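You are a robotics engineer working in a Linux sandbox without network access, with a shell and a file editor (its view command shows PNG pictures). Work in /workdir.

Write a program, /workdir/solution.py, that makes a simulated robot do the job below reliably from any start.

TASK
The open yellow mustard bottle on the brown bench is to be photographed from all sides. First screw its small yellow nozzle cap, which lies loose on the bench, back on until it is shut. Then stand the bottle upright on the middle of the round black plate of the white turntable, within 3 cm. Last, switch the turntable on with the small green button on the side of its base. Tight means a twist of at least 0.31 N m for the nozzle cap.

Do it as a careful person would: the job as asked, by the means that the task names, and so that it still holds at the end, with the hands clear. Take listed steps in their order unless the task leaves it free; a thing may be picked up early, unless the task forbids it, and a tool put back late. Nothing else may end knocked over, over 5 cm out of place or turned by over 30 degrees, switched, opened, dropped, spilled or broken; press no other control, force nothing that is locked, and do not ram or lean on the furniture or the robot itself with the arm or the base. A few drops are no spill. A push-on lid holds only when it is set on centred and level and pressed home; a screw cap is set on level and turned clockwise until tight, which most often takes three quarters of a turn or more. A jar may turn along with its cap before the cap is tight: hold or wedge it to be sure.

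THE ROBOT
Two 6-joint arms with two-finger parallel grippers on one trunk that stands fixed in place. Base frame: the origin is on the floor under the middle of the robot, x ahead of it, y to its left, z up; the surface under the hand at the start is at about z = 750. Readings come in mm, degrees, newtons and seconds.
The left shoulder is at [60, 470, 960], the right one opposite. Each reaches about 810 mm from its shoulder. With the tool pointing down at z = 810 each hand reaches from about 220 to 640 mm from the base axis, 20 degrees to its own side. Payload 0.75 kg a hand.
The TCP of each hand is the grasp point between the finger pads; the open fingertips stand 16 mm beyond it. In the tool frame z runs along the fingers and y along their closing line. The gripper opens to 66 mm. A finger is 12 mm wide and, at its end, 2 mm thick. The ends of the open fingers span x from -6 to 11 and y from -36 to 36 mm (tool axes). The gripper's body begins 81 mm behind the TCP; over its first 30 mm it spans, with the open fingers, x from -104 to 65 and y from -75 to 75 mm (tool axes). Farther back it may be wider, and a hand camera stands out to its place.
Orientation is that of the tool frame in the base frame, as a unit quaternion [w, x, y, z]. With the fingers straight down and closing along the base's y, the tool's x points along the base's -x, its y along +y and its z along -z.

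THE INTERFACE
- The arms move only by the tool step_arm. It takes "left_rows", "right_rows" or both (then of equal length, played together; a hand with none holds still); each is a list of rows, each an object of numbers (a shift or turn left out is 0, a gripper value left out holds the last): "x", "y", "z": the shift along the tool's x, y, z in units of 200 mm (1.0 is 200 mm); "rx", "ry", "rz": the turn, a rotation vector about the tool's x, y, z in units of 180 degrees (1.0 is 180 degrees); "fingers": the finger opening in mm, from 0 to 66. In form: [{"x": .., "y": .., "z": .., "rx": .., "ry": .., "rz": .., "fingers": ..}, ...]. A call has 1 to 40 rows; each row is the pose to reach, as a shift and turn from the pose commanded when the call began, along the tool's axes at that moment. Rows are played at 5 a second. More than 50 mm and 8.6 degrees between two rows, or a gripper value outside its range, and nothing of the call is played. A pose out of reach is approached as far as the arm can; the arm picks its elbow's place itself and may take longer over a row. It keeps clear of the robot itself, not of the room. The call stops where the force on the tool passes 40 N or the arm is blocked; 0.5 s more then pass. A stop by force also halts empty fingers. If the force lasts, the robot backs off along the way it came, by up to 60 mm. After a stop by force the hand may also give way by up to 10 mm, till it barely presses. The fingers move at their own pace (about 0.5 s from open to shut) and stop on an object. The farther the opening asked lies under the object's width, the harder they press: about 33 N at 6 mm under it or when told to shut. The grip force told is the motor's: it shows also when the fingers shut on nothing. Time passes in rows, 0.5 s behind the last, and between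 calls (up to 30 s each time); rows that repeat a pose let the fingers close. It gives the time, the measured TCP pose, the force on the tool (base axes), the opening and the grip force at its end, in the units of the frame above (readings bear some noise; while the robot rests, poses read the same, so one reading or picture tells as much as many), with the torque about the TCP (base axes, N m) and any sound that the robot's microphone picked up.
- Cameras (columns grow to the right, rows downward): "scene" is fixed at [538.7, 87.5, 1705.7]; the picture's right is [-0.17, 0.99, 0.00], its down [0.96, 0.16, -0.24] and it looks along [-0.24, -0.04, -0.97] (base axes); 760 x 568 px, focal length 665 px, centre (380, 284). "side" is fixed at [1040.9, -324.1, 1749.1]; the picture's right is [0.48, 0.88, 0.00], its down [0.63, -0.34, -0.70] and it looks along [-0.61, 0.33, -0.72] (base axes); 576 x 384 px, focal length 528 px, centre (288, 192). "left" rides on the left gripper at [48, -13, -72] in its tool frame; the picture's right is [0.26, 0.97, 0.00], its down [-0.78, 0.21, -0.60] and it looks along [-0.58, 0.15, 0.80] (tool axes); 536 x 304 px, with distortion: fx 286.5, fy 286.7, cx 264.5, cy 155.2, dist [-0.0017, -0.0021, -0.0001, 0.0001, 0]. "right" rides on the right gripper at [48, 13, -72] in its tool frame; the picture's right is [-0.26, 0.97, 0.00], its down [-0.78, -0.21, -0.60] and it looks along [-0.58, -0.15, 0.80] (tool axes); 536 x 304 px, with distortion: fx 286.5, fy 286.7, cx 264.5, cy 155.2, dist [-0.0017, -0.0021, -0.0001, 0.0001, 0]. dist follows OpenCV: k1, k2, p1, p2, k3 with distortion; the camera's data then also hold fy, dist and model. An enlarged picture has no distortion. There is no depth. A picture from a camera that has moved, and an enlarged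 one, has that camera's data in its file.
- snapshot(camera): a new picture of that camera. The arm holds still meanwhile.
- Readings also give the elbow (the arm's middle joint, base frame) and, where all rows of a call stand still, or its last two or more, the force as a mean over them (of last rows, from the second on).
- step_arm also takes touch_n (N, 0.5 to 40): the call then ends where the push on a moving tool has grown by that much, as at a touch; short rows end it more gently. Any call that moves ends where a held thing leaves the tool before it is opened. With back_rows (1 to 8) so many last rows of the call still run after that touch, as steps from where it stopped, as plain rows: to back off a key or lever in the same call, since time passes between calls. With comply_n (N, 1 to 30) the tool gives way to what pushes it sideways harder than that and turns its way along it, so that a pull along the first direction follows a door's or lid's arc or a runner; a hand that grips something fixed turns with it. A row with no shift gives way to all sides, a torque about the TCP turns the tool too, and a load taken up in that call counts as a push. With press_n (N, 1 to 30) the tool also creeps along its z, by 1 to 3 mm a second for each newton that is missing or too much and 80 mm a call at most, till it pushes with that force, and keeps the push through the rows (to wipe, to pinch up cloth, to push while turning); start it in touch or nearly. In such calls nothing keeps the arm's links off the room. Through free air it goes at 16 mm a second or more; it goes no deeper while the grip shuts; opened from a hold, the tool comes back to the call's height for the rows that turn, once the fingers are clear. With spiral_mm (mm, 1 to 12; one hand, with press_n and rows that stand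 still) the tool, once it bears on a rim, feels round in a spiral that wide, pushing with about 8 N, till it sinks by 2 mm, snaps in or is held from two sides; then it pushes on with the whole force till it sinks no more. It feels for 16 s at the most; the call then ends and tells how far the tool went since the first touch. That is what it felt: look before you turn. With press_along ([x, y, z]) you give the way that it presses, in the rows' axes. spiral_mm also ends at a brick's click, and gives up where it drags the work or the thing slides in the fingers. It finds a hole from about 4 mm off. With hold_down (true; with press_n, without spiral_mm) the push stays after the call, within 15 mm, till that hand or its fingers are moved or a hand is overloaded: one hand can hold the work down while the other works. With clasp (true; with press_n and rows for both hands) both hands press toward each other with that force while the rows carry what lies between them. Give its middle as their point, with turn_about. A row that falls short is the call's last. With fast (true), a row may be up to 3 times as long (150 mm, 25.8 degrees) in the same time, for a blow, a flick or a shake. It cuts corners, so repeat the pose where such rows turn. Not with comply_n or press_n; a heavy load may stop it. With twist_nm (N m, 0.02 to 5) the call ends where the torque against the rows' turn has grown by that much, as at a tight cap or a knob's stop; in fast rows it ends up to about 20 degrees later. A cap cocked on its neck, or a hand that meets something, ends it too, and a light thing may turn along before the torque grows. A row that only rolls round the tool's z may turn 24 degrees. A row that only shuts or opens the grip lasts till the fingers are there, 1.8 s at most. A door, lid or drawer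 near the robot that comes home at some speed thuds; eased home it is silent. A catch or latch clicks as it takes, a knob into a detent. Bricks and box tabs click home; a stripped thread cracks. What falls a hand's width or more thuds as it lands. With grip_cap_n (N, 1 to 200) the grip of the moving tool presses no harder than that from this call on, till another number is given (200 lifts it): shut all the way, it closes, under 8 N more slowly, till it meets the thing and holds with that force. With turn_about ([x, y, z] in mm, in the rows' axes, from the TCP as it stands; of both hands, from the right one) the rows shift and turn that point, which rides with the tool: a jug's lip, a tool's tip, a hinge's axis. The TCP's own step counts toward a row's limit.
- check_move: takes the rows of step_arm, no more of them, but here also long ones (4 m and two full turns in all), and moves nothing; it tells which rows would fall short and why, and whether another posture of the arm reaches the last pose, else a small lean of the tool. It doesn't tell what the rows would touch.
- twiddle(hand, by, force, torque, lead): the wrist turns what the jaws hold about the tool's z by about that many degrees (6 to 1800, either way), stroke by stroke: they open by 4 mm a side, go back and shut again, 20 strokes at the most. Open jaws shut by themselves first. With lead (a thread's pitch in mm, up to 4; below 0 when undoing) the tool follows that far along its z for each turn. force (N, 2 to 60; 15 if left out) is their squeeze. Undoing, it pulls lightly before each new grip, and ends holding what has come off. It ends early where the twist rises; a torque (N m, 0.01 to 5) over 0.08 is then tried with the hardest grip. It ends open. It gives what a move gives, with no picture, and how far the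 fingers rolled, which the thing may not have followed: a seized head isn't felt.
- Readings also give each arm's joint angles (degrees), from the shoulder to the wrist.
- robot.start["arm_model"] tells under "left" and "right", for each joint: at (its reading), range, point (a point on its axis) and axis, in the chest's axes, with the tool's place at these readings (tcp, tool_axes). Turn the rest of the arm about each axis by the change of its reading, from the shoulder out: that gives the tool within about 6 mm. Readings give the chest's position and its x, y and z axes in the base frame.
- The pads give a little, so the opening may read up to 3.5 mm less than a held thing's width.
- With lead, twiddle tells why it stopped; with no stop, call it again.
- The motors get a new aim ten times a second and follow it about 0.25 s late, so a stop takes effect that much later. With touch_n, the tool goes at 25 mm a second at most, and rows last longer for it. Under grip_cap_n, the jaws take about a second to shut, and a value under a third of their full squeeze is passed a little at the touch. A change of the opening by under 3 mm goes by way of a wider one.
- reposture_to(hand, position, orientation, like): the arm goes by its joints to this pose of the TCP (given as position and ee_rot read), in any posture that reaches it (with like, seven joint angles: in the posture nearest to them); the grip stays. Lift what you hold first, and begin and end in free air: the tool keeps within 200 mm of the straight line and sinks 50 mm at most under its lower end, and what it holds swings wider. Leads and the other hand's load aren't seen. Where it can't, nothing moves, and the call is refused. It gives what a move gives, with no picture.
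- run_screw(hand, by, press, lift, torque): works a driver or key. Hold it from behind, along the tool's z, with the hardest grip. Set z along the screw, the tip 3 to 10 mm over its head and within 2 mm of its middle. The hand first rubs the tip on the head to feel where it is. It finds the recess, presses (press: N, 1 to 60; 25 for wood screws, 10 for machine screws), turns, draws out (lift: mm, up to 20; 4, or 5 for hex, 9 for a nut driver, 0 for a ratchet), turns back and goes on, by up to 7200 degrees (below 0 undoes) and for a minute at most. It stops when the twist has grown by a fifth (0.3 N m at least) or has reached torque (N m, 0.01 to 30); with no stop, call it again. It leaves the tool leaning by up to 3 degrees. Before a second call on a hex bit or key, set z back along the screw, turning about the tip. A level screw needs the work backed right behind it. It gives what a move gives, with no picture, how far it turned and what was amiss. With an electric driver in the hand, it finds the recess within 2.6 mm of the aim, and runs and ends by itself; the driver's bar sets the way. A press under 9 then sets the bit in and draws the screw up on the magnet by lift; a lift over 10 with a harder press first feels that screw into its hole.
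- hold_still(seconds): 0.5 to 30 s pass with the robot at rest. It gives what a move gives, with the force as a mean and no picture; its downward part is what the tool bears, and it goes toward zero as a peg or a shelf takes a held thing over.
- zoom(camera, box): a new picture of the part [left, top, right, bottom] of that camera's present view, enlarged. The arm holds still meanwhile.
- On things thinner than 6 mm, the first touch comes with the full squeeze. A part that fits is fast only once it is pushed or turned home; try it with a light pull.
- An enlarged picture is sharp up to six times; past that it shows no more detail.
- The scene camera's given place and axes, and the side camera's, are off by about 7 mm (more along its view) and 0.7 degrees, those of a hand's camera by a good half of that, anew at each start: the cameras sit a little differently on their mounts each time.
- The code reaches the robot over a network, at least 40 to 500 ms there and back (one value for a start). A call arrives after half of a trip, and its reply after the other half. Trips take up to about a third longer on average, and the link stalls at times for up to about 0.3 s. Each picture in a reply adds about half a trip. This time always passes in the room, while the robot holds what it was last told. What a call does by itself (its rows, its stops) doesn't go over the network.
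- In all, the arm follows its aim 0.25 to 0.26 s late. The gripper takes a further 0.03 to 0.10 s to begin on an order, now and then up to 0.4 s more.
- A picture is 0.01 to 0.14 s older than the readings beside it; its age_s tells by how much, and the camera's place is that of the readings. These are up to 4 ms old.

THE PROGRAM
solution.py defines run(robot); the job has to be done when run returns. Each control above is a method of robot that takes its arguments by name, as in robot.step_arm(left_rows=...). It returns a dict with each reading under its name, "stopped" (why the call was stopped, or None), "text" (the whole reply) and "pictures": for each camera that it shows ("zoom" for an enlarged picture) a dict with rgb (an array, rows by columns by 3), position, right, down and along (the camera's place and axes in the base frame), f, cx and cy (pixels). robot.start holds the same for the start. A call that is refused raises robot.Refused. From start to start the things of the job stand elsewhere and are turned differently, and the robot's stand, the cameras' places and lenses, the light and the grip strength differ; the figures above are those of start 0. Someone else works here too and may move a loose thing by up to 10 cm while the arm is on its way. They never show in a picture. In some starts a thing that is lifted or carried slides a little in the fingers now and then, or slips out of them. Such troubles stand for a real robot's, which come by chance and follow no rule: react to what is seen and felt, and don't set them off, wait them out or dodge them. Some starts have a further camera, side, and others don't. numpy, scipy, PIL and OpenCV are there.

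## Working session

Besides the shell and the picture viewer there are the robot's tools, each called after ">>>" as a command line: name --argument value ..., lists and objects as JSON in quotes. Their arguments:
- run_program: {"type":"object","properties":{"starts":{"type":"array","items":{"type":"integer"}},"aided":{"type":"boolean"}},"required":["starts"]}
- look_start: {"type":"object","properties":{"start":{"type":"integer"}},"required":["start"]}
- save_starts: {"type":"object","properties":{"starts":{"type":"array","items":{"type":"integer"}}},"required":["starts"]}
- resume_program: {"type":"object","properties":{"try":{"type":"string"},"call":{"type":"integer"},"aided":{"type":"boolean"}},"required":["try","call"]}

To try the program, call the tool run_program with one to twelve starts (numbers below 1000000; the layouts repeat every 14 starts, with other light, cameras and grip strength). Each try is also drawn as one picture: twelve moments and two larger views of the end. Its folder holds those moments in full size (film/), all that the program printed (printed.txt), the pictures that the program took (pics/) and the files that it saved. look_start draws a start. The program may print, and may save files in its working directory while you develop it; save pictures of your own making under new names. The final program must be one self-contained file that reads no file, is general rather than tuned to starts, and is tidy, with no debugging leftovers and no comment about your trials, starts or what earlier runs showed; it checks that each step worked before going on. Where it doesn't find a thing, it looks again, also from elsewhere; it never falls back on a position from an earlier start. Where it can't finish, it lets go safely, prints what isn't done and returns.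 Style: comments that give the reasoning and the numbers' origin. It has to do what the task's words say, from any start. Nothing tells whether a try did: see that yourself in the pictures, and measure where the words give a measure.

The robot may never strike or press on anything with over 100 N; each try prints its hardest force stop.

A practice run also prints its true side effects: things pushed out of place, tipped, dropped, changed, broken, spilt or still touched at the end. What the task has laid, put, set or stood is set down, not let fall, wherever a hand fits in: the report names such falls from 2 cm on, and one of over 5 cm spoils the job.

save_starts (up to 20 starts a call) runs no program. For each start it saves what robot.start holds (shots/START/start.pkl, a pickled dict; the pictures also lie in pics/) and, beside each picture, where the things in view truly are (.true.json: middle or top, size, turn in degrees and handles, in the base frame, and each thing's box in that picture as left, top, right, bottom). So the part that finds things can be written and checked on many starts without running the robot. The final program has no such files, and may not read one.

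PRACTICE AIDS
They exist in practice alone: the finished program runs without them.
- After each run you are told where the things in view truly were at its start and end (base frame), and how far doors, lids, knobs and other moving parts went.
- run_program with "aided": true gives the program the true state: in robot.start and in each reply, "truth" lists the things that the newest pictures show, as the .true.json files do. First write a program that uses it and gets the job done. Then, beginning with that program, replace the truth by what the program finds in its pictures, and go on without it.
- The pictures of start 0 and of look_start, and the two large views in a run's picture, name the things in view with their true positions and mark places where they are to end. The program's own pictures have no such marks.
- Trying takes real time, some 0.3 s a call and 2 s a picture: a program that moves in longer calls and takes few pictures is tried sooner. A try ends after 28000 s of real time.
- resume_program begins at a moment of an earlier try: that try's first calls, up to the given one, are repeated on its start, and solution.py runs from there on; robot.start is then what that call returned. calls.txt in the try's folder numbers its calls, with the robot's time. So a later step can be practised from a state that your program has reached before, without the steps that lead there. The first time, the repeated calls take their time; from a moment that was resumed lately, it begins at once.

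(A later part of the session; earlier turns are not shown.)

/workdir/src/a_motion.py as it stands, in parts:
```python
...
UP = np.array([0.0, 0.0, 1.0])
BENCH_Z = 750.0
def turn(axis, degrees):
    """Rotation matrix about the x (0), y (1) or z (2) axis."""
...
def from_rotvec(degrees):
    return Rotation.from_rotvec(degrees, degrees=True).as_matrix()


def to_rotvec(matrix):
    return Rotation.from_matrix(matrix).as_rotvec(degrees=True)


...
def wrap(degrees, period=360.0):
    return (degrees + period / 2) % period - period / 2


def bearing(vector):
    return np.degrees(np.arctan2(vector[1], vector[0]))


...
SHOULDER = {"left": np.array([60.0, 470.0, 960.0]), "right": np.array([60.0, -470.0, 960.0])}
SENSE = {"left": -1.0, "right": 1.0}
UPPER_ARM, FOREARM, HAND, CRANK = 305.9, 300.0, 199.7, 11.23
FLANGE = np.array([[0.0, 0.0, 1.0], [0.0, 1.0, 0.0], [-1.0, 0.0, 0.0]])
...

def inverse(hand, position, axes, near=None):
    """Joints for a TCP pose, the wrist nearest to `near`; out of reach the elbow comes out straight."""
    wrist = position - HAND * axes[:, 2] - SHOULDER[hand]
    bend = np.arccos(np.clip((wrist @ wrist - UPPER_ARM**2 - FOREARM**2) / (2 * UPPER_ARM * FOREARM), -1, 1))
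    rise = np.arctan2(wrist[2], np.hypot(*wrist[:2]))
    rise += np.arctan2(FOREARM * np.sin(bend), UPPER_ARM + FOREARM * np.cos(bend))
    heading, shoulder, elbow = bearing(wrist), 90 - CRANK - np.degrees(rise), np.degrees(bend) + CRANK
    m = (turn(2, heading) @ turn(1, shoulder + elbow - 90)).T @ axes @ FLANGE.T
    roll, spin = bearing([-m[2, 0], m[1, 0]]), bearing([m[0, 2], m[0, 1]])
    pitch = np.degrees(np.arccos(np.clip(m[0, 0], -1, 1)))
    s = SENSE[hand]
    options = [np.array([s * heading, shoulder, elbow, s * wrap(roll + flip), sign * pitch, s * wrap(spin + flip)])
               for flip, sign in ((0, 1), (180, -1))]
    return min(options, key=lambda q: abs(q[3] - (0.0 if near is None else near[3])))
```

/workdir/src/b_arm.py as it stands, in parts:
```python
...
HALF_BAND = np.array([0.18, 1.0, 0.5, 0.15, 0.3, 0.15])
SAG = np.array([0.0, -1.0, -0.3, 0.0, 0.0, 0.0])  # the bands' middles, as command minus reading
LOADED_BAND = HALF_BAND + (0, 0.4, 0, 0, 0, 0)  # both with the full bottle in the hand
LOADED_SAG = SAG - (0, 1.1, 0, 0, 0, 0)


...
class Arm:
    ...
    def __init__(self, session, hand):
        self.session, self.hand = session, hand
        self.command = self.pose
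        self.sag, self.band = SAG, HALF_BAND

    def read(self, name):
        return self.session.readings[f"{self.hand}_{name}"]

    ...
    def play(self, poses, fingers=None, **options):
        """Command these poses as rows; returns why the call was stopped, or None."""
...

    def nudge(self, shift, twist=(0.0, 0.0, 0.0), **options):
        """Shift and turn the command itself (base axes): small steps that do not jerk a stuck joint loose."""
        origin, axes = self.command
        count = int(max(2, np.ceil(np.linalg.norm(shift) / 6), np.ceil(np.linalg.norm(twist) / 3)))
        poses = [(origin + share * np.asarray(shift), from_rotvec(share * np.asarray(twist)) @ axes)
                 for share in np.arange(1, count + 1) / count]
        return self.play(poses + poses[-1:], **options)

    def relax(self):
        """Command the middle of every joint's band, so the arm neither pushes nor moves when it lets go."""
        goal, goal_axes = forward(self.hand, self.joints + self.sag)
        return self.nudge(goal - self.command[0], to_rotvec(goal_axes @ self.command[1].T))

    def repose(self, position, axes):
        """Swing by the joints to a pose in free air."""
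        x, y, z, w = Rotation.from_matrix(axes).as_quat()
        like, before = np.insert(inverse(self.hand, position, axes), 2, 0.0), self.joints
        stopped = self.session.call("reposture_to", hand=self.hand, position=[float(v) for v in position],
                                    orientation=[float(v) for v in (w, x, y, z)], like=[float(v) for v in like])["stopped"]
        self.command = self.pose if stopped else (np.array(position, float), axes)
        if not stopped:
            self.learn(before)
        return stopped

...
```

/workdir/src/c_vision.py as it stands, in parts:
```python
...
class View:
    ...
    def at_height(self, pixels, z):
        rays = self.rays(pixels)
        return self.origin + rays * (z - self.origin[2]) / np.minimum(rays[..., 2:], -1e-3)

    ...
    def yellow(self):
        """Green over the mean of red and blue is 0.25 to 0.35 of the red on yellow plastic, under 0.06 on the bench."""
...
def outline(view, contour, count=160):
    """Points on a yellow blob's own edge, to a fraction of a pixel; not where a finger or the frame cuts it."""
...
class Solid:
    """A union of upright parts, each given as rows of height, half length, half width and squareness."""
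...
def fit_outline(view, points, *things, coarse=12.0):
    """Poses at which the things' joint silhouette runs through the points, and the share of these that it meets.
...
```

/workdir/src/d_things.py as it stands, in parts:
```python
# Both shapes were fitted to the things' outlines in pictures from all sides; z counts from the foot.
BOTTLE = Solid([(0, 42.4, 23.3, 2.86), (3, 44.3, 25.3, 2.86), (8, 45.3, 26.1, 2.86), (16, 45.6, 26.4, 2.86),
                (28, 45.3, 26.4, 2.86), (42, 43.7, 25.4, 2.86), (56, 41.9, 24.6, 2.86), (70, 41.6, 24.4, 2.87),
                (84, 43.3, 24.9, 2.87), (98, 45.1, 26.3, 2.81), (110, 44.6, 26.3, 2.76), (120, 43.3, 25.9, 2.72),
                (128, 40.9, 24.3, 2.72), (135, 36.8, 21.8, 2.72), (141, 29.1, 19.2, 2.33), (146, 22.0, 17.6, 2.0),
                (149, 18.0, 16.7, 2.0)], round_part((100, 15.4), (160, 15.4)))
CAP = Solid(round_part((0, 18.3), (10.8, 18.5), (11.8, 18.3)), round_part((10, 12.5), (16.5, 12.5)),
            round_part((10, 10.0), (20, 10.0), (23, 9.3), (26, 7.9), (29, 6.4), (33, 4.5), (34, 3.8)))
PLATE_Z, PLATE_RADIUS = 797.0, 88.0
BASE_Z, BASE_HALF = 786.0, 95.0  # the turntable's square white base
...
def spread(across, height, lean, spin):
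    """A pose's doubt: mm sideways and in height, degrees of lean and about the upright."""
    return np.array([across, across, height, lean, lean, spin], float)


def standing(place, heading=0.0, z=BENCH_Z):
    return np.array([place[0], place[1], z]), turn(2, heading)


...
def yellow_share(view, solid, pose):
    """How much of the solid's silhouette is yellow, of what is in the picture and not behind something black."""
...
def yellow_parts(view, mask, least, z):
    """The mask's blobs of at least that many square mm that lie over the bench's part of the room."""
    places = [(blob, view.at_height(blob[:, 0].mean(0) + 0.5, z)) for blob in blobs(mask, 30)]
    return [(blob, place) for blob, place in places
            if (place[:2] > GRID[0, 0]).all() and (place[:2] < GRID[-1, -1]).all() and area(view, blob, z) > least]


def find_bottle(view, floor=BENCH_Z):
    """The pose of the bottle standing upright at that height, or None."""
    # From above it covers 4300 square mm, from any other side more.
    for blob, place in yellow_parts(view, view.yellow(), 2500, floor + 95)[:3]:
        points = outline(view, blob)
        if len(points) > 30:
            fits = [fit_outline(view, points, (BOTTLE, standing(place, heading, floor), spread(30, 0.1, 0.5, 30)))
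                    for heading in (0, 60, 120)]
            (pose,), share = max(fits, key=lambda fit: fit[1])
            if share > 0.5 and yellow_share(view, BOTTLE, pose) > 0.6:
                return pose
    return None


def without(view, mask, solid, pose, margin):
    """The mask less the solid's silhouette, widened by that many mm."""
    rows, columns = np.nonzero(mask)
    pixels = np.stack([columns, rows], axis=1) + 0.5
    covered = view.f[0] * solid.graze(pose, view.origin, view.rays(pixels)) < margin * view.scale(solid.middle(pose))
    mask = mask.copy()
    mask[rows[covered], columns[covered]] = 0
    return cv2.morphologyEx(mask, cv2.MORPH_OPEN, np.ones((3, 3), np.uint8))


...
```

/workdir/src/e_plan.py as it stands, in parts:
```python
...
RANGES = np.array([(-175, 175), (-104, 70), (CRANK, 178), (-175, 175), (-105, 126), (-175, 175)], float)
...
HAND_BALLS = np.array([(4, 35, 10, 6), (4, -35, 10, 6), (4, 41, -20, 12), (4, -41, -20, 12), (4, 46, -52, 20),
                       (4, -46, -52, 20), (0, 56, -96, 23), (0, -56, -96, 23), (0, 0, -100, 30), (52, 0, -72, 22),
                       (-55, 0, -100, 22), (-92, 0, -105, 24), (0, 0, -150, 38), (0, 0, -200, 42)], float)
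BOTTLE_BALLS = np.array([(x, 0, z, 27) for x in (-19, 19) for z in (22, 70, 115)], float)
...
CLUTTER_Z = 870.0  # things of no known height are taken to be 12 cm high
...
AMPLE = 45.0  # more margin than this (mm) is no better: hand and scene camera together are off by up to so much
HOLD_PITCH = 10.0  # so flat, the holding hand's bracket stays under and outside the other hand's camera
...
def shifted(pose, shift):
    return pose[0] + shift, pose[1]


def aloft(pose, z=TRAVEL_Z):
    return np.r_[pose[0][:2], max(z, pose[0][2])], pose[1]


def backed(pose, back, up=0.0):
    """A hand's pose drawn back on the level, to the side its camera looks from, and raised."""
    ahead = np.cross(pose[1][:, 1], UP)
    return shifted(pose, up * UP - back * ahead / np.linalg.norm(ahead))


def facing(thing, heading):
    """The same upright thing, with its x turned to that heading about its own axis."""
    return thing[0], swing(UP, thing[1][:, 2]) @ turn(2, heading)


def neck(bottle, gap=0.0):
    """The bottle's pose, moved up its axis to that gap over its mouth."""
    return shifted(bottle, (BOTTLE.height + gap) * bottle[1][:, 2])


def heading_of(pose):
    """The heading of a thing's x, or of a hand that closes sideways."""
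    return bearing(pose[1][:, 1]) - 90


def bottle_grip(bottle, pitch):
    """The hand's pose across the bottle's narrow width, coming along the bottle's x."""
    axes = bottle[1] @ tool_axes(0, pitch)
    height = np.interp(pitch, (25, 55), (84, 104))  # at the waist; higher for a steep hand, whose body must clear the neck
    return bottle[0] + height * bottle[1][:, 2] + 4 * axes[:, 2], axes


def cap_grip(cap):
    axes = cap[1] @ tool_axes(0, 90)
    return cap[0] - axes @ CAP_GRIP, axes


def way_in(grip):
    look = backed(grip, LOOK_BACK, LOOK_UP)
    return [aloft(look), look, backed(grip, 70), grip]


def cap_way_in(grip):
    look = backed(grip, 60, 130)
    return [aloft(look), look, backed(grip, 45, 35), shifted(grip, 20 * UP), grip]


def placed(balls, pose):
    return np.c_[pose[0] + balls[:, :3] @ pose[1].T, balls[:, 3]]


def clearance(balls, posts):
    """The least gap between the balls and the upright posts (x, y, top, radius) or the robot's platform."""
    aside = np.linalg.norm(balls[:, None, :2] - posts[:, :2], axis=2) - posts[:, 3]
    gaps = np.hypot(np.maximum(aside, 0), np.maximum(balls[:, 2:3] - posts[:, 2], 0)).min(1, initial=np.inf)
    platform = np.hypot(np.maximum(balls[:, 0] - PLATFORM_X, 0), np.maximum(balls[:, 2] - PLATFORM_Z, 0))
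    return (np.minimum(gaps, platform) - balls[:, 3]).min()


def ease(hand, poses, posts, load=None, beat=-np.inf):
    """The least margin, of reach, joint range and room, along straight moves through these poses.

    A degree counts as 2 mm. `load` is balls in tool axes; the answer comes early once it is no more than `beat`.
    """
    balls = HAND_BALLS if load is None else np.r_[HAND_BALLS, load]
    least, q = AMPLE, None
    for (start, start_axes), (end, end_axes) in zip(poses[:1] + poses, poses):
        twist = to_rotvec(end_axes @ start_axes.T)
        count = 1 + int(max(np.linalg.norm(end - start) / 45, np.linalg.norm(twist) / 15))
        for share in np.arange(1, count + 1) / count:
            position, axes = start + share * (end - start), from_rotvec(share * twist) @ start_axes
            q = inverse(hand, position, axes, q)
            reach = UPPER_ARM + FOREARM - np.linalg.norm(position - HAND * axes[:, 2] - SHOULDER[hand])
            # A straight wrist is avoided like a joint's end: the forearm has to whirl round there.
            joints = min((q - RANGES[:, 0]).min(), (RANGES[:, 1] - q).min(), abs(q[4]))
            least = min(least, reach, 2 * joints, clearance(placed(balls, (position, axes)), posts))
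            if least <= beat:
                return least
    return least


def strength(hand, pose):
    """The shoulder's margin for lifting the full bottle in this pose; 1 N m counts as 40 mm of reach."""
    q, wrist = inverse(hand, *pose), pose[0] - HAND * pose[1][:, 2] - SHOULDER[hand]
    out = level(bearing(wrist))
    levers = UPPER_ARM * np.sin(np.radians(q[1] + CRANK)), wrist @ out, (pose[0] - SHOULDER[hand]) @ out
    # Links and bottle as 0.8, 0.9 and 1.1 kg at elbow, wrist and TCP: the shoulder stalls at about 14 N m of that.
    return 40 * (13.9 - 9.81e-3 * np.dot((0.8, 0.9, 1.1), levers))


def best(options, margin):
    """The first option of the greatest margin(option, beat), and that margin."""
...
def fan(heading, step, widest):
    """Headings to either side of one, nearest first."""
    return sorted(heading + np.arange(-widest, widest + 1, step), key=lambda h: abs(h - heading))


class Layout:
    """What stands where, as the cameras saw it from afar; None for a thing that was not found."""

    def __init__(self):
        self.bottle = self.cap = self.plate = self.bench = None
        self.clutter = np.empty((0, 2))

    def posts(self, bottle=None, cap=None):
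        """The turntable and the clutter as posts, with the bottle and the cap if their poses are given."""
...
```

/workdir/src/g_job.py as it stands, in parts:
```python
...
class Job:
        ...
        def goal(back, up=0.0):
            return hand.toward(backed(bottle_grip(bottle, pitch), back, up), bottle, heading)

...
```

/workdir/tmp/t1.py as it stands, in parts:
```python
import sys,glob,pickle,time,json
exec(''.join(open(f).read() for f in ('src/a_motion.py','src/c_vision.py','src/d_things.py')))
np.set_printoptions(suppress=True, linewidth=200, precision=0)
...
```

```bash
cd /workdir
python3 - <<'E'
s=open('src/a_motion.py').read()
i=s.index("def inverse(")
s=s[:i]+'''def postures(hand, position, axes):
    """The joints for a TCP pose with the wrist pitched either way; out of reach the elbow comes out straight."""
    wrist = position - HAND * axes[:, 2] - SHOULDER[hand]
    bend = np.arccos(np.clip((wrist @ wrist - UPPER_ARM**2 - FOREARM**2) / (2 * UPPER_ARM * FOREARM), -1, 1))
    rise = np.arctan2(wrist[2], np.hypot(*wrist[:2]))
    rise += np.arctan2(FOREARM * np.sin(bend), UPPER_ARM + FOREARM * np.cos(bend))
    heading, shoulder, elbow = bearing(wrist), 90 - CRANK - np.degrees(rise), np.degrees(bend) + CRANK
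    m = (turn(2, heading) @ turn(1, shoulder + elbow - 90)).T @ axes @ FLANGE.T
    roll, spin = bearing([-m[2, 0], m[1, 0]]), bearing([m[0, 2], m[0, 1]])
    pitch = np.degrees(np.arccos(np.clip(m[0, 0], -1, 1)))
    s = SENSE[hand]
    return [np.array([s * heading, shoulder, elbow, s * wrap(roll + flip), sign * pitch, s * wrap(spin + flip)])
            for flip, sign in ((0, 1), (180, -1))]


def inverse(hand, position, axes, near=np.zeros(6)):
    """The posture whose forearm roll is nearest to that of `near`."""
    return min(postures(hand, position, axes), key=lambda q: abs(q[3] - near[3]))


def alike(hand, pose, joints):
    """The posture whose wrist is pitched the same way as in these joints."""
    return postures(hand, *pose)[int(joints[4] < 0)]
'''
open('src/a_motion.py','w').write(s)

s=open('src/b_arm.py').read()
s=s.replace('''SAG = np.array([0.0, -1.0, -0.3, 0.0, 0.0, 0.0])  # the bands' middles, as command minus reading
LOADED_BAND = HALF_BAND + (0, 0.4, 0, 0, 0, 0)  # both with the full bottle in the hand
LOADED_SAG = SAG - (0, 1.1, 0, 0, 0, 0)
''','''SAG = np.array([0.0, -1.0, -0.3, 0.0, 0.0, 0.0])  # the bands' middles, as command minus reading
LOAD_BAND, LOAD_SAG = np.outer((0.4, -1.1), np.eye(6)[1])  # what the full bottle adds to the two at the shoulder
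''')
s=s.replace('''        self.sag, self.band = SAG, HALF_BAND
''','''        self.sag, self.band, self.loaded = SAG, HALF_BAND, False
''')
s=s.replace('''    def nudge(self''','''    def bear(self, loaded):
        """Reckon with the bottle's weight from now on, or no longer."""
        self.sag = self.sag + (loaded - self.loaded) * LOAD_SAG
        self.band, self.loaded = HALF_BAND + loaded * LOAD_BAND, loaded

    def nudge(self''')
s=s.replace('''    def repose(self, position, axes):
        """Swing by the joints to a pose in free air."""
        x, y, z, w = Rotation.from_matrix(axes).as_quat()
        like, before = np.insert(inverse(self.hand, position, axes), 2, 0.0), self.joints
''','''    def repose(self, position, axes, joints):
        """Swing to a pose in free air, in the posture of these joints."""
        x, y, z, w = Rotation.from_matrix(axes).as_quat()
        like, before = np.insert(joints, 2, 0.0), self.joints
''')
s=s.replace('''    def relax(self):''','''    def roll(self, degrees, step, **options):
        """Turn the wrist about the tool's z, clockwise as the hand looks, `step` degrees a row."""
        origin, axes = self.command
        count = int(np.ceil(abs(degrees) / step))
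        return self.play([(origin, axes @ turn(2, degrees * row / count)) for row in range(1, count + 1)], **options)

    def relax(self):''')
open('src/b_arm.py','w').write(s)

s=open('src/d_things.py').read()
s=s.replace('''BOTTLE = Solid([(0, 42.4, 23.3, 2.86), (3, 44.3, 25.3, 2.86), (8, 45.3, 26.1, 2.86), (16, 45.6, 26.4, 2.86),''','''BOTTLE = Solid([(0, 42.4, 23.3, 2.86), (3, 44.3, 25.3, 2.86), (8, 45.3, 26.1, 2.86), (16, 45.6, 26.4, 2.86),''')
s=s.replace('''PLATE_Z, PLATE_RADIUS''','''SHUT_DEPTH = 8.0  # how far the shut cap reaches down over the neck
SHUT_BOTTLE = Solid(*(part.T for part in BOTTLE.parts), *(part.T + (BOTTLE.height - SHUT_DEPTH, 0, 0, 0) for part in CAP.parts))
PLATE_Z, PLATE_RADIUS''',1)
i=s.index("def find_bottle("); j=s.index("def without(")
s=s[:i]+'''def find_bottle(view, solid, plate):
    """The pose of the bottle standing upright on the bench or on the plate, or None."""
    # From above it covers 4300 square mm, from any other side more.
    for blob, _ in yellow_parts(view, view.yellow(), 2500, BENCH_Z + 95)[:3]:
        points, pixel = outline(view, blob), blob[:, 0].mean(0) + 0.5
        on_plate = plate is not None and np.linalg.norm((view.at_height(pixel, PLATE_Z + 95) - plate[0])[:2]) < PLATE_RADIUS
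        floor = PLATE_Z if on_plate else BENCH_Z
        if len(points) > 30:
            place = view.at_height(pixel, floor + 95)
            fits = [fit_outline(view, points, (solid, standing(place, heading, floor), spread(30, 0.1, 0.5, 30)))
                    for heading in (0, 60, 120)]
            (pose,), share = max(fits, key=lambda fit: fit[1])
            if share > 0.5 and yellow_share(view, solid, pose) > 0.7:
                return pose
    return None


'''+s[j:]
open('src/d_things.py','w').write(s)

s=open('src/e_plan.py').read()
i=s.index("def ease("); j=s.index("def strength(")
s=s[:i]+'''def ease(hand, poses, posts, load=None, beat=-np.inf, like=None):
    """The least margin, of reach, joint range and room, along straight moves through these poses.

    A degree counts as 2 mm. `load` is balls in tool axes. The wrist is pitched as it is in the pose `like`, or in the
    first one. The answer comes early once it is no more than `beat`.
    """
    balls = HAND_BALLS if load is None else np.r_[HAND_BALLS, load]
    least, q = AMPLE, alike(hand, poses[0], inverse(hand, *(like or poses[0])))
    for (start, start_axes), (end, end_axes) in zip(poses[:1] + poses, poses):
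        twist = to_rotvec(end_axes @ start_axes.T)
        count = 1 + int(max(np.linalg.norm(end - start) / 45, np.linalg.norm(twist) / 15))
        for share in np.arange(1, count + 1) / count:
            pose = start + share * (end - start), from_rotvec(share * twist) @ start_axes
            before, q = q, alike(hand, pose, q)
            reach = UPPER_ARM + FOREARM - np.linalg.norm(pose[0] - HAND * pose[1][:, 2] - SHOULDER[hand])
            # A straight wrist is avoided like a joint's end, and so is any place where a joint has to whirl round.
            joints = min((q - RANGES[:, 0]).min(), (RANGES[:, 1] - q).min(), abs(q[4]), 75 - abs(q - before).max())
            least = min(least, reach, 2 * joints, clearance(placed(balls, pose), posts))
            if least <= beat:
                return least
    return least


'''+s[j:]
i=s.index("class Layout:")
s=s[:i]+'''def as_posts(balls):
    return np.c_[balls[:, :2], balls[:, 2] + balls[:, 3], balls[:, 3]]


class Layout:
    """What stands where, as the cameras saw it from afar; None for a thing that was not found."""

    def __init__(self, shape):
        self.shape = shape  # the bottle's, open or shut
        self.bottle = self.cap = self.plate = self.bench = None
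        self.clutter = np.empty((0, 2))

    def posts(self, bottle=None, cap=None):
        """The turntable and the clutter as posts, with the bottle and the cap if their poses are given."""
        posts = [(x, y, CLUTTER_Z, 10) for x, y in self.clutter]
        if self.plate is not None:
            posts.append((*self.plate[0][:2], PLATE_Z, PLATE_RADIUS))
            posts += [(*(self.plate[0] + self.plate[1] @ (x, y, 0))[:2], BASE_Z, 42) for x in (-58, 58) for y in (-58, 58)]
        if bottle is not None:
            posts += [(*(bottle[0] + x * bottle[1][:, 0])[:2], bottle[0][2] + self.shape.height, 27) for x in (-19, 19)]
        if cap is not None:
            posts.append((*cap[0][:2], cap[0][2] + CAP.height, 19))
        return np.array(posts).reshape(-1, 4)

    def ends(self):
        """The bottle's pose with its x toward either end."""
        return [facing(self.bottle, heading_of(self.bottle) + flip) for flip in (0, 180)]

    def cap_pick(self, bottle):
        """The cap's pose, turned as the right hand best takes it while the left holds the bottle, and the margin."""
        posts = np.r_[self.posts(bottle), as_posts(placed(HAND_BALLS, bottle_grip(bottle, HOLD_PITCH)))]

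        def margin(cap, beat):
            grip = cap_grip(cap)
            return ease("right", cap_way_in(grip)[::-1] + [aloft(grip), grip], posts, beat=beat)

        return best([facing(self.cap, h) for h in fan(bearing(self.cap[0] - SHOULDER["right"]), 25, 125)], margin)

    def holding(self, bottle, beat=-np.inf):
        """The margin for the left hand to hold the bottle there, coming along its x, while the right works over it."""
        foot = min(cv2.pointPolygonTest(self.bench, tuple(map(float, ball[:2])), True) - 27
                   for ball in placed(BOTTLE_BALLS[::3], bottle))
        hold, over = bottle_grip(bottle, HOLD_PITCH), cap_grip(facing(neck(bottle, 75), work_heading(bottle)))
        least = min(foot, strength("left", hold), ease("right", [over], self.posts(), beat=beat))
        if least > beat:
            least = min(least, ease("left", way_in(hold)[::-1], self.posts(cap=self.cap), beat=beat))
        return least

    def capping(self):
        """The bottle's and the cap's poses, turned for capping it where it stands, and the margin."""
        bottle, margin = best(self.ends(), self.holding)
        cap, cap_margin = self.cap_pick(bottle)
        return bottle, cap, min(margin, cap_margin)

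    def workplaces(self):
        """The best places for capping the bottle, as (pose, margin)."""
        found = []
        for place in product(np.arange(290, 521, 20), np.arange(-260, 61, 20)):
            radial = bearing(place - SHOULDER["left"][:2])
            bottle, value = best([standing(place, h) for h in fan(radial, 15, 30)], self.holding)
            if value > 10:
                room = clearance(placed(BOTTLE_BALLS, bottle), self.posts(cap=self.cap))
                found.append((bottle, min(value, room, self.cap_pick(bottle)[1])))
        return sorted(found, key=lambda place: (-place[1], np.linalg.norm(place[0][0] - self.bottle[0])))[:40]

    def plate_places(self):
        """The plate's middle with the bottle turned any way, least turned from how the left arm would bring it first."""
        swept = bearing(self.plate[0] - SHOULDER["left"]) - bearing(self.bottle[0] - SHOULDER["left"])
        return [(standing(self.plate[0], h, PLATE_Z), AMPLE) for h in fan(heading_of(self.bottle) + swept, 15, 90)]

    def move_for(self, goals):
        """The easiest way to bring the bottle to one of the goals (pose, margin), and its margin.

        The way is a hand, its pitch, the bottle's pose, how far it is slid toward the hand, the lift and the goal.
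        """
        others, everything = self.posts(cap=self.cap), self.posts(self.bottle, self.cap)
        pitches = (55, 70, 40, 25, 10) if self.shape is BOTTLE else (40, 25, 10)  # a steep hand would meet the nozzle
        grips = []
        for hand, pitch, start in product(("left", "right"), pitches, self.ends()):
            grip = bottle_grip(start, pitch)
            balls = placed(BOTTLE_BALLS, start)
            load = np.c_[(balls[:, :3] - grip[0]) @ grip[1], balls[:, 3]]
            way = way_in(grip)[::-1]
            reached = min(ease(hand, way[:3], others), ease(hand, way[2:], everything, like=grip))
            # Far out the shoulder cannot lift the bottle, so the bench bears it for the first part of the way.
            slide, value = best((0, 40, 80, 120), lambda slide, _: min(
                reached, strength(hand, backed(grip, slide)),
                ease(hand, [backed(grip, slide / 2), backed(grip, slide)], others, load, like=grip) if slide else AMPLE))
            grips.append((hand, pitch, start, slide, load, value))

        def margin(option, beat):
            (hand, pitch, start, slide, load, grip_margin), (goal, goal_margin), lift = option
            cost = lift / 10  # carried low, it falls less far if it slips
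            least, rise = min(grip_margin, goal_margin), goal[0][2] - start[0][2]
            if least - cost <= beat or lift < rise + 30:
                return -np.inf
            grip, last = bottle_grip(start, pitch), bottle_grip(goal, pitch)
            carried = [backed(grip, slide, lift), shifted(last, (lift - rise) * UP)]
            least = min(least, strength(hand, last))
            # Low over the plate it is where it belongs, so only the hand's room counts for a move on the plate.
            for poses, balls in ((carried, load if start[0][2] < PLATE_Z else None), (carried[1:] + way_in(last)[::-1], None)):
                if least - cost > beat:
                    least = min(least, ease(hand, poses, others, balls, beat + cost, like=grip))
            return least - cost

        grips.sort(key=lambda grip: -grip[-1])
        goals = [(facing(goal, heading_of(goal) + flip), value) for goal, value in goals for flip in (0, 180)]
        option, value = best(product(grips, goals, (30, 90, 140)), margin)
        if option is None:
            return None, value
        grip, (goal, _), lift = option
        return (*grip[:4], lift, goal), value + lift / 10
'''
s=s.replace('''def bottle_grip(bottle, pitch):''','''def work_heading(bottle):
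    """The right hand's heading over the bottle: its camera faces a broad side, with most of the wrist's roll to come."""
    radial = bearing(bottle[0] - SHOULDER["right"])
    return radial + 60 - wrap(radial - heading_of(bottle) - 30, 180)


def bottle_grip(bottle, pitch):''')
open('src/e_plan.py','w').write(s)
E
cat > tmp/t2.py <<'E'
import sys,glob,pickle,time,json
exec(''.join(open(f).read() for f in ('src/a_motion.py','src/c_vision.py','src/d_things.py','src/e_plan.py')))
np.set_printoptions(suppress=True, linewidth=200, precision=0)
T=pickle.load(open('tmp/layouts.pkl','rb'))
for s in range(14):
    L=Layout(BOTTLE); t=T[s]; L.bottle=standing(t['mustard bottle']); L.cap=standing(t['nozzle cap']); L.plate=standing(t['turntable plate'],0,797)
    c=t['nozzle cap'][:2]+[220,-100]; L.clutter=np.array([c+[x,y] for x in range(-36,49,12) for y in range(-48,37,12)])
    x0=250 if s in (5,10) else 215
    L.bench=np.array([[x0,-400],[720,-400],[720,400],[x0,400]],np.float32)
    m0=L.capping()[2]
    t0=time.time(); W=L.workplaces(); t1=time.time(); (hand,pitch,a,slide,lift,b),v=L.move_for(W); t2=time.time()
    out=f'{s} B {L.bottle[0][:2]} C {L.cap[0][:2]} P {L.plate[0][:2]} now {m0:.0f} W {W[0][1]:.0f} {hand[0]}{pitch} {heading_of(a):.0f}->{b[0][:2]} {wrap(heading_of(b)):.0f} s{slide} l{lift} m {v:.0f} t {t1-t0:.1f} {t2-t1:.1f}'
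    L.bottle=b; bb,cc,m=L.capping(); roll=inverse('right',*cap_grip(facing(neck(bb,5),work_heading(bb))))[5]
    L.shape=SHUT_BOTTLE; L.cap=None
    (hand,pitch,a,slide,lift,b),v=L.move_for(L.plate_places())
    print(out,f'| cap {m:.0f} roll {roll:.0f} | {hand[0]}{pitch} {wrap(heading_of(a)):.0f}->{wrap(heading_of(b)):.0f} s{slide} l{lift} m {v:.0f}')
E
python3 tmp/t2.py
```

```text
0 B [573.  27.] C [400. -98.] P [470. 200.] now -149 W 19 l10 0->[310.   0.] -77 s80 l30 m 10 t 1.8 0.1 | cap 19 roll -131 | l25 -77->-48 s0 l90 m 38
1 B [ 444. -171.] C [ 299. -230.] P [470. 100.] now -88 W 35 r70 0->[330. -80.] 101 s0 l30 m 35 t 1.7 0.1 | cap 35 roll -136 | l25 -79->-57 s0 l90 m 38
2 B [ 510. -114.] C [ 400. -100.] P [470. 150.] now -74 W 20 r55 0->[310.   0.] 103 s0 l90 m 20 t 1.8 0.1 | cap 20 roll -131 | l25 -77->-53 s0 l90 m 38
3 B [420.  56.] C [ 350. -188.] P [420. 200.] now -77 W 26 l55 0->[310. -40.] -79 s0 l30 m 26 t 1.7 0.1 | cap 26 roll -131 | l25 -79->-52 s0 l90 m 32
4 B [563. -51.] C [400. -99.] P [470. 200.] now -93 W 19 r55 0->[290.   0.] 86 s80 l30 m 14 t 1.8 0.1 | cap 19 roll -112 | l40 -94->-63 s0 l140 m 45
5 B [370.  26.] C [ 308. -130.] P [520. 200.] now -29 W 22 l70 0->[310.   0.] -77 s0 l30 m 22 t 1.7 0.1 | cap 22 roll -131 | l25 -77->-45 s0 l90 m 38
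6 B [ 389. -147.] C [ 400. -245.] P [470. 150.] now -53 W 43 r70 0->[330. -80.] 101 s0 l30 m 43 t 1.6 0.1 | cap 43 roll -136 | l25 -79->-53 s0 l90 m 38
7 B [391. -55.] C [ 287. -180.] P [470. 150.] now -12 W 37 r55 0->[330. -40.] 103 s0 l30 m 37 t 1.8 0.1 | cap 37 roll -135 | l25 -77->-53 s0 l90 m 38
8 B [ 453. -168.] C [ 353. -230.] P [470. 100.] now -89 W 36 r70 0->[ 290. -100.] 82 s0 l30 m 36 t 1.6 0.1 | cap 36 roll -114 | l40 -98->-72 s40 l140 m 45
9 B [ 327. -112.] C [ 400. -235.] P [470. 200.] now -22 W 45 r70 0->[330. -60.] 102 s0 l30 m 44 t 1.6 0.1 | cap 45 roll -135 | l25 -78->-48 s0 l90 m 38
10 B [316. -46.] C [ 319. -130.] P [520. 200.] now -22 W 21 r70 0->[310.   0.] 103 s0 l30 m 21 t 1.7 0.1 | cap 21 roll -131 | l25 -77->-45 s0 l90 m 38
11 B [ 484. -122.] C [ 341. -230.] P [470. 100.] now -69 W 36 r70 0->[ 290. -100.] 82 s0 l30 m 36 t 1.6 0.1 | cap 36 roll -114 | l40 -98->-72 s40 l140 m 45
12 B [ 378. -150.] C [ 417. -230.] P [420. 100.] now -52 W 23 r55 0->[ 290. -120.] 96 s0 l30 m 23 t 1.5 0.1 | cap 23 roll -129 | l25 -84->-61 s0 l90 m 34
13 B [377.  12.] C [ 351. -180.] P [570. 150.] now -22 W 45 l55 0->[290. -20.] -95 s0 l30 m 45 t 1.7 0.1 | cap 45 roll -112 | l40 -95->-62 s0 l140 m 45
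```

```bash
cd /workdir; ls; ls src tmp | head -80; wc -l src/*.py; cat build.sh; cat src/a_motion.py src/b_arm.py
```

```text
build.sh
pics
runs
shots
solution.py
src
start0
tmp
src:
a_motion.py
b_arm.py
c_vision.py
d_things.py
dev.py
e_plan.py
f_hand.py
g_job.py

tmp:
an1.py
an2.py
e1.py
e10.py
e11.py
e12.py
e13.py
e14.py
e15.py
e2.py
e3.py
e4.py
e5.py
e6.py
e7.py
e8.py
e9.py
fing.py
fing2.py
layouts.pkl
lg.sh
lib0.py
m0.png
m1.png
m2.png
m3.png
mont.py
o00.png
o01.png
o02.png
o03.png
o04.png
o05.png
o06.png
o07.png
o08.png
o09.png
o1.png
o10.png
o11.png
o12.png
o13.png
o14.png
o15.png
o16.png
o17.png
o18.png
o19.png
o2.png
o7.png
off.py
plat.py
shape1.pkl
shape1.py
shape2.pkl
shape3.py
summ.py
sv.sh
t1.py
t2.py
t3.py
v.png
v2.png
   97 src/a_motion.py
  140 src/b_arm.py
  168 src/c_vision.py
  179 src/d_things.py
   49 src/dev.py
  249 src/e_plan.py
  140 src/f_hand.py
  180 src/g_job.py
 1202 total
#!/bin/bash
# ./build.sh [final | extra.py]
cd /workdir
if [ "$1" = final ]; then cat src/[a-z]_*.py | grep -v '# DEV$' > solution.py
else cat src/[a-z]_*.py src/dev.py $1 > solution.py; fi
python3 -m py_compile solution.py && wc -l solution.py; rm -rf __pycache__
from contextlib import suppress
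from itertools import product

import cv2
import numpy as np
from scipy.optimize import least_squares
from scipy.spatial.transform import Rotation

# ---------------------------------------------------------------- frames

UP = np.array([0.0, 0.0, 1.0])
BENCH_Z = 750.0


def turn(axis, degrees):
    """Rotation matrix about the x (0), y (1) or z (2) axis."""
    c, s = np.cos(np.radians(degrees)), np.sin(np.radians(degrees))
    i, j = (axis + 1) % 3, (axis + 2) % 3
    m = np.eye(3)
    m[i, i], m[i, j], m[j, i], m[j, j] = c, -s, s, c
    return m


def from_rotvec(degrees):
    return Rotation.from_rotvec(degrees, degrees=True).as_matrix()


def to_rotvec(matrix):
    return Rotation.from_matrix(matrix).as_rotvec(degrees=True)


def swing(a, b):
    """The smallest rotation that takes direction a to direction b."""
    axis = np.cross(a, b)
    sine = np.linalg.norm(axis)
    return from_rotvec(axis / max(sine, 1e-12) * np.degrees(np.arctan2(sine, np.dot(a, b))))


def wrap(degrees, period=360.0):
    return (degrees + period / 2) % period - period / 2


def bearing(vector):
    return np.degrees(np.arctan2(vector[1], vector[0]))


def level(heading):
    """Horizontal unit vector of that heading."""
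    return turn(2, heading)[:, 0]


def tool_axes(heading, pitch):
    """Tool pointing `pitch` below level along `heading`, closing sideways, camera underneath."""
    return turn(2, heading) @ turn(1, pitch - 90) @ np.diag([-1.0, 1.0, -1.0])


# ---------------------------------------------------------------- arm kinematics

# Link lengths and the upper arm's crank are those of robot.start["arm_model"].
SHOULDER = {"left": np.array([60.0, 470.0, 960.0]), "right": np.array([60.0, -470.0, 960.0])}
SENSE = {"left": -1.0, "right": 1.0}
UPPER_ARM, FOREARM, HAND, CRANK = 305.9, 300.0, 199.7, 11.23
FLANGE = np.array([[0.0, 0.0, 1.0], [0.0, 1.0, 0.0], [-1.0, 0.0, 0.0]])


def forward(hand, q):
    """TCP pose for the joints base, shoulder, elbow, forearm roll, wrist pitch, wrist roll."""
    base = turn(2, SENSE[hand] * q[0])
    elbow = SHOULDER[hand] + UPPER_ARM * (base @ turn(1, q[1] + CRANK - 90))[:, 0]
    forearm = base @ turn(1, q[1] + q[2] - 90)
    axes = forearm @ turn(0, SENSE[hand] * q[3]) @ turn(1, q[4]) @ turn(0, SENSE[hand] * q[5]) @ FLANGE
    return elbow + FOREARM * forearm[:, 0] + HAND * axes[:, 2], axes


def postures(hand, position, axes):
    """The joints for a TCP pose with the wrist pitched either way; out of reach the elbow comes out straight."""
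    wrist = position - HAND * axes[:, 2] - SHOULDER[hand]
    bend = np.arccos(np.clip((wrist @ wrist - UPPER_ARM**2 - FOREARM**2) / (2 * UPPER_ARM * FOREARM), -1, 1))
    rise = np.arctan2(wrist[2], np.hypot(*wrist[:2]))
    rise += np.arctan2(FOREARM * np.sin(bend), UPPER_ARM + FOREARM * np.cos(bend))
    heading, shoulder, elbow = bearing(wrist), 90 - CRANK - np.degrees(rise), np.degrees(bend) + CRANK
    m = (turn(2, heading) @ turn(1, shoulder + elbow - 90)).T @ axes @ FLANGE.T
    roll, spin = bearing([-m[2, 0], m[1, 0]]), bearing([m[0, 2], m[0, 1]])
    pitch = np.degrees(np.arccos(np.clip(m[0, 0], -1, 1)))
    s = SENSE[hand]
    return [np.array([s * heading, shoulder, elbow, s * wrap(roll + flip), sign * pitch, s * wrap(spin + flip)])
            for flip, sign in ((0, 1), (180, -1))]


def inverse(hand, position, axes, near=np.zeros(6)):
    """The posture whose forearm roll is nearest to that of `near`."""
    return min(postures(hand, position, axes), key=lambda q: abs(q[3] - near[3]))


def alike(hand, pose, joints):
    """The posture whose wrist is pitched the same way as in these joints."""
    return postures(hand, *pose)[int(joints[4] < 0)]


# ---------------------------------------------------------------- moving an arm

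# Friction lets each joint rest anywhere in a band round its command. These are the bands' half widths in
# degrees, found by reversing one joint at a time; the shoulder's is worth 9 mm of height at the hand.
HALF_BAND = np.array([0.18, 1.0, 0.5, 0.15, 0.3, 0.15])
SAG = np.array([0.0, -1.0, -0.3, 0.0, 0.0, 0.0])  # the bands' middles, as command minus reading
LOAD_BAND, LOAD_SAG = np.outer((0.4, -1.1), np.eye(6)[1])  # what the full bottle adds to the two at the shoulder


class Session:
    """The robot and its newest readings."""

    def __init__(self, robot):
        self.robot = robot
        self.readings = robot.start

    def call(self, control, **arguments):
        reply = getattr(self.robot, control)(**arguments)
        if "left_position" in reply:
            self.readings = reply
        return reply


class Arm:
    """One arm, moved to poses as its motors read them, with the joints' friction allowed for."""

    def __init__(self, session, hand):
        self.session, self.hand = session, hand
        self.command = self.pose
        self.sag, self.band, self.loaded = SAG, HALF_BAND, False

    def read(self, name):
        return self.session.readings[f"{self.hand}_{name}"]

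    @property
    def pose(self):
        w, x, y, z = self.read("ee_rot")
        return np.array(self.read("position")), Rotation.from_quat([x, y, z, w]).as_matrix()

    @property
    def joints(self):
        return inverse(self.hand, *self.pose, near=np.delete(self.read("joint angles"), 2))

    @property
    def lag(self):
        q = self.joints
        return wrap(inverse(self.hand, *self.command, near=q) - q)

    def play(self, poses, fingers=None, **options):
        """Command these poses as rows; returns why the call was stopped, or None."""
        path = [self.command]
        for position, orientation in poses:
            start, start_axes = path[-1]
            twist = to_rotvec(orientation @ start_axes.T)
            count = 1 + int(max(np.linalg.norm(position - start) / 48, np.linalg.norm(twist) / 8.3))  # a row's limits
            path += [(start + share * (position - start), from_rotvec(share * twist) @ start_axes)
                     for share in np.arange(1, count + 1) / count]
        for first in range(1, len(path), 20):  # 20 rows turn less than the 180 degrees that a rotation vector holds
            origin, axes = self.command
            rows = []
            for position, orientation in path[first:first + 20]:
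                shift, twist = axes.T @ (position - origin) / 200, to_rotvec(axes.T @ orientation) / 180
                rows.append(dict(zip(("x", "y", "z", "rx", "ry", "rz"), map(float, (*shift, *twist)))))
                if fingers is not None:
                    rows[-1]["fingers"] = float(fingers)
            stopped = self.session.call("step_arm", **{f"{self.hand}_rows": rows}, **options)["stopped"]
            if stopped:
                self.command = self.pose
                return stopped
            self.command = (position, orientation)
        return None

    def move(self, position, axes, step=30.0, free=True, **options):
        """Go in a straight line, `step` mm a row, each joint's command led by its friction band."""
        start, start_axes = self.pose
        twist = to_rotvec(axes @ start_axes.T)
        count = int(max(2, np.ceil(np.linalg.norm(position - start) / step), np.ceil(np.linalg.norm(twist) / 5)))
        q = before = self.joints
        side = np.clip((self.lag - self.sag) / self.band, -1, 1)
        poses = []
        for share in np.arange(1, count + 1) / count:
            ahead = inverse(self.hand, start + share * (position - start), from_rotvec(share * twist) @ start_axes, q)
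            side = np.clip(side + wrap(ahead - q) / self.band, -1, 1)
            q = ahead
            poses.append(forward(self.hand, q + self.sag + side * self.band))
        stopped = self.play(poses + poses[-1:], **options)
        if free and not stopped:
            self.learn(before)
        return stopped

    def learn(self, before):
        """A joint that has just slid rests at its band's edge, which tells where the band lies."""
        q, lag = self.joints, self.lag
        moved = wrap(q - before)
        sag = np.where(abs(moved) > 1.0, lag - np.sign(moved) * self.band, self.sag)
        self.sag = np.clip(sag, lag - 1.3 * self.band, lag + 1.3 * self.band)
        if abs(q[4]) < 15:  # with the wrist straight its two rolls cannot be told apart
            self.sag[[3, 5]] = 0.0

    def bear(self, loaded):
        """Reckon with the bottle's weight from now on, or no longer."""
        self.sag = self.sag + (loaded - self.loaded) * LOAD_SAG
        self.band, self.loaded = HALF_BAND + loaded * LOAD_BAND, loaded

    def nudge(self, shift, twist=(0.0, 0.0, 0.0), **options):
        """Shift and turn the command itself (base axes): small steps that do not jerk a stuck joint loose."""
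        origin, axes = self.command
        count = int(max(2, np.ceil(np.linalg.norm(shift) / 6), np.ceil(np.linalg.norm(twist) / 3)))
        poses = [(origin + share * np.asarray(shift), from_rotvec(share * np.asarray(twist)) @ axes)
                 for share in np.arange(1, count + 1) / count]
        return self.play(poses + poses[-1:], **options)

    def roll(self, degrees, step, **options):
        """Turn the wrist about the tool's z, clockwise as the hand looks, `step` degrees a row."""
        origin, axes = self.command
        count = int(np.ceil(abs(degrees) / step))
        return self.play([(origin, axes @ turn(2, degrees * row / count)) for row in range(1, count + 1)], **options)

    def relax(self):
        """Command the middle of every joint's band, so the arm neither pushes nor moves when it lets go."""
        goal, goal_axes = forward(self.hand, self.joints + self.sag)
        return self.nudge(goal - self.command[0], to_rotvec(goal_axes @ self.command[1].T))

    def repose(self, position, axes, joints):
        """Swing to a pose in free air, in the posture of these joints."""
        x, y, z, w = Rotation.from_matrix(axes).as_quat()
        like, before = np.insert(joints, 2, 0.0), self.joints
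        stopped = self.session.call("reposture_to", hand=self.hand, position=[float(v) for v in position],
                                    orientation=[float(v) for v in (w, x, y, z)], like=[float(v) for v in like])["stopped"]
        self.command = self.pose if stopped else (np.array(position, float), axes)
        if not stopped:
            self.learn(before)
        return stopped

    def fingers(self, opening, **options):
        """Set the opening and wait for it; returns the opening reached."""
        self.play([self.command] * 4, fingers=opening, **options)
        return self.read("opening")
```

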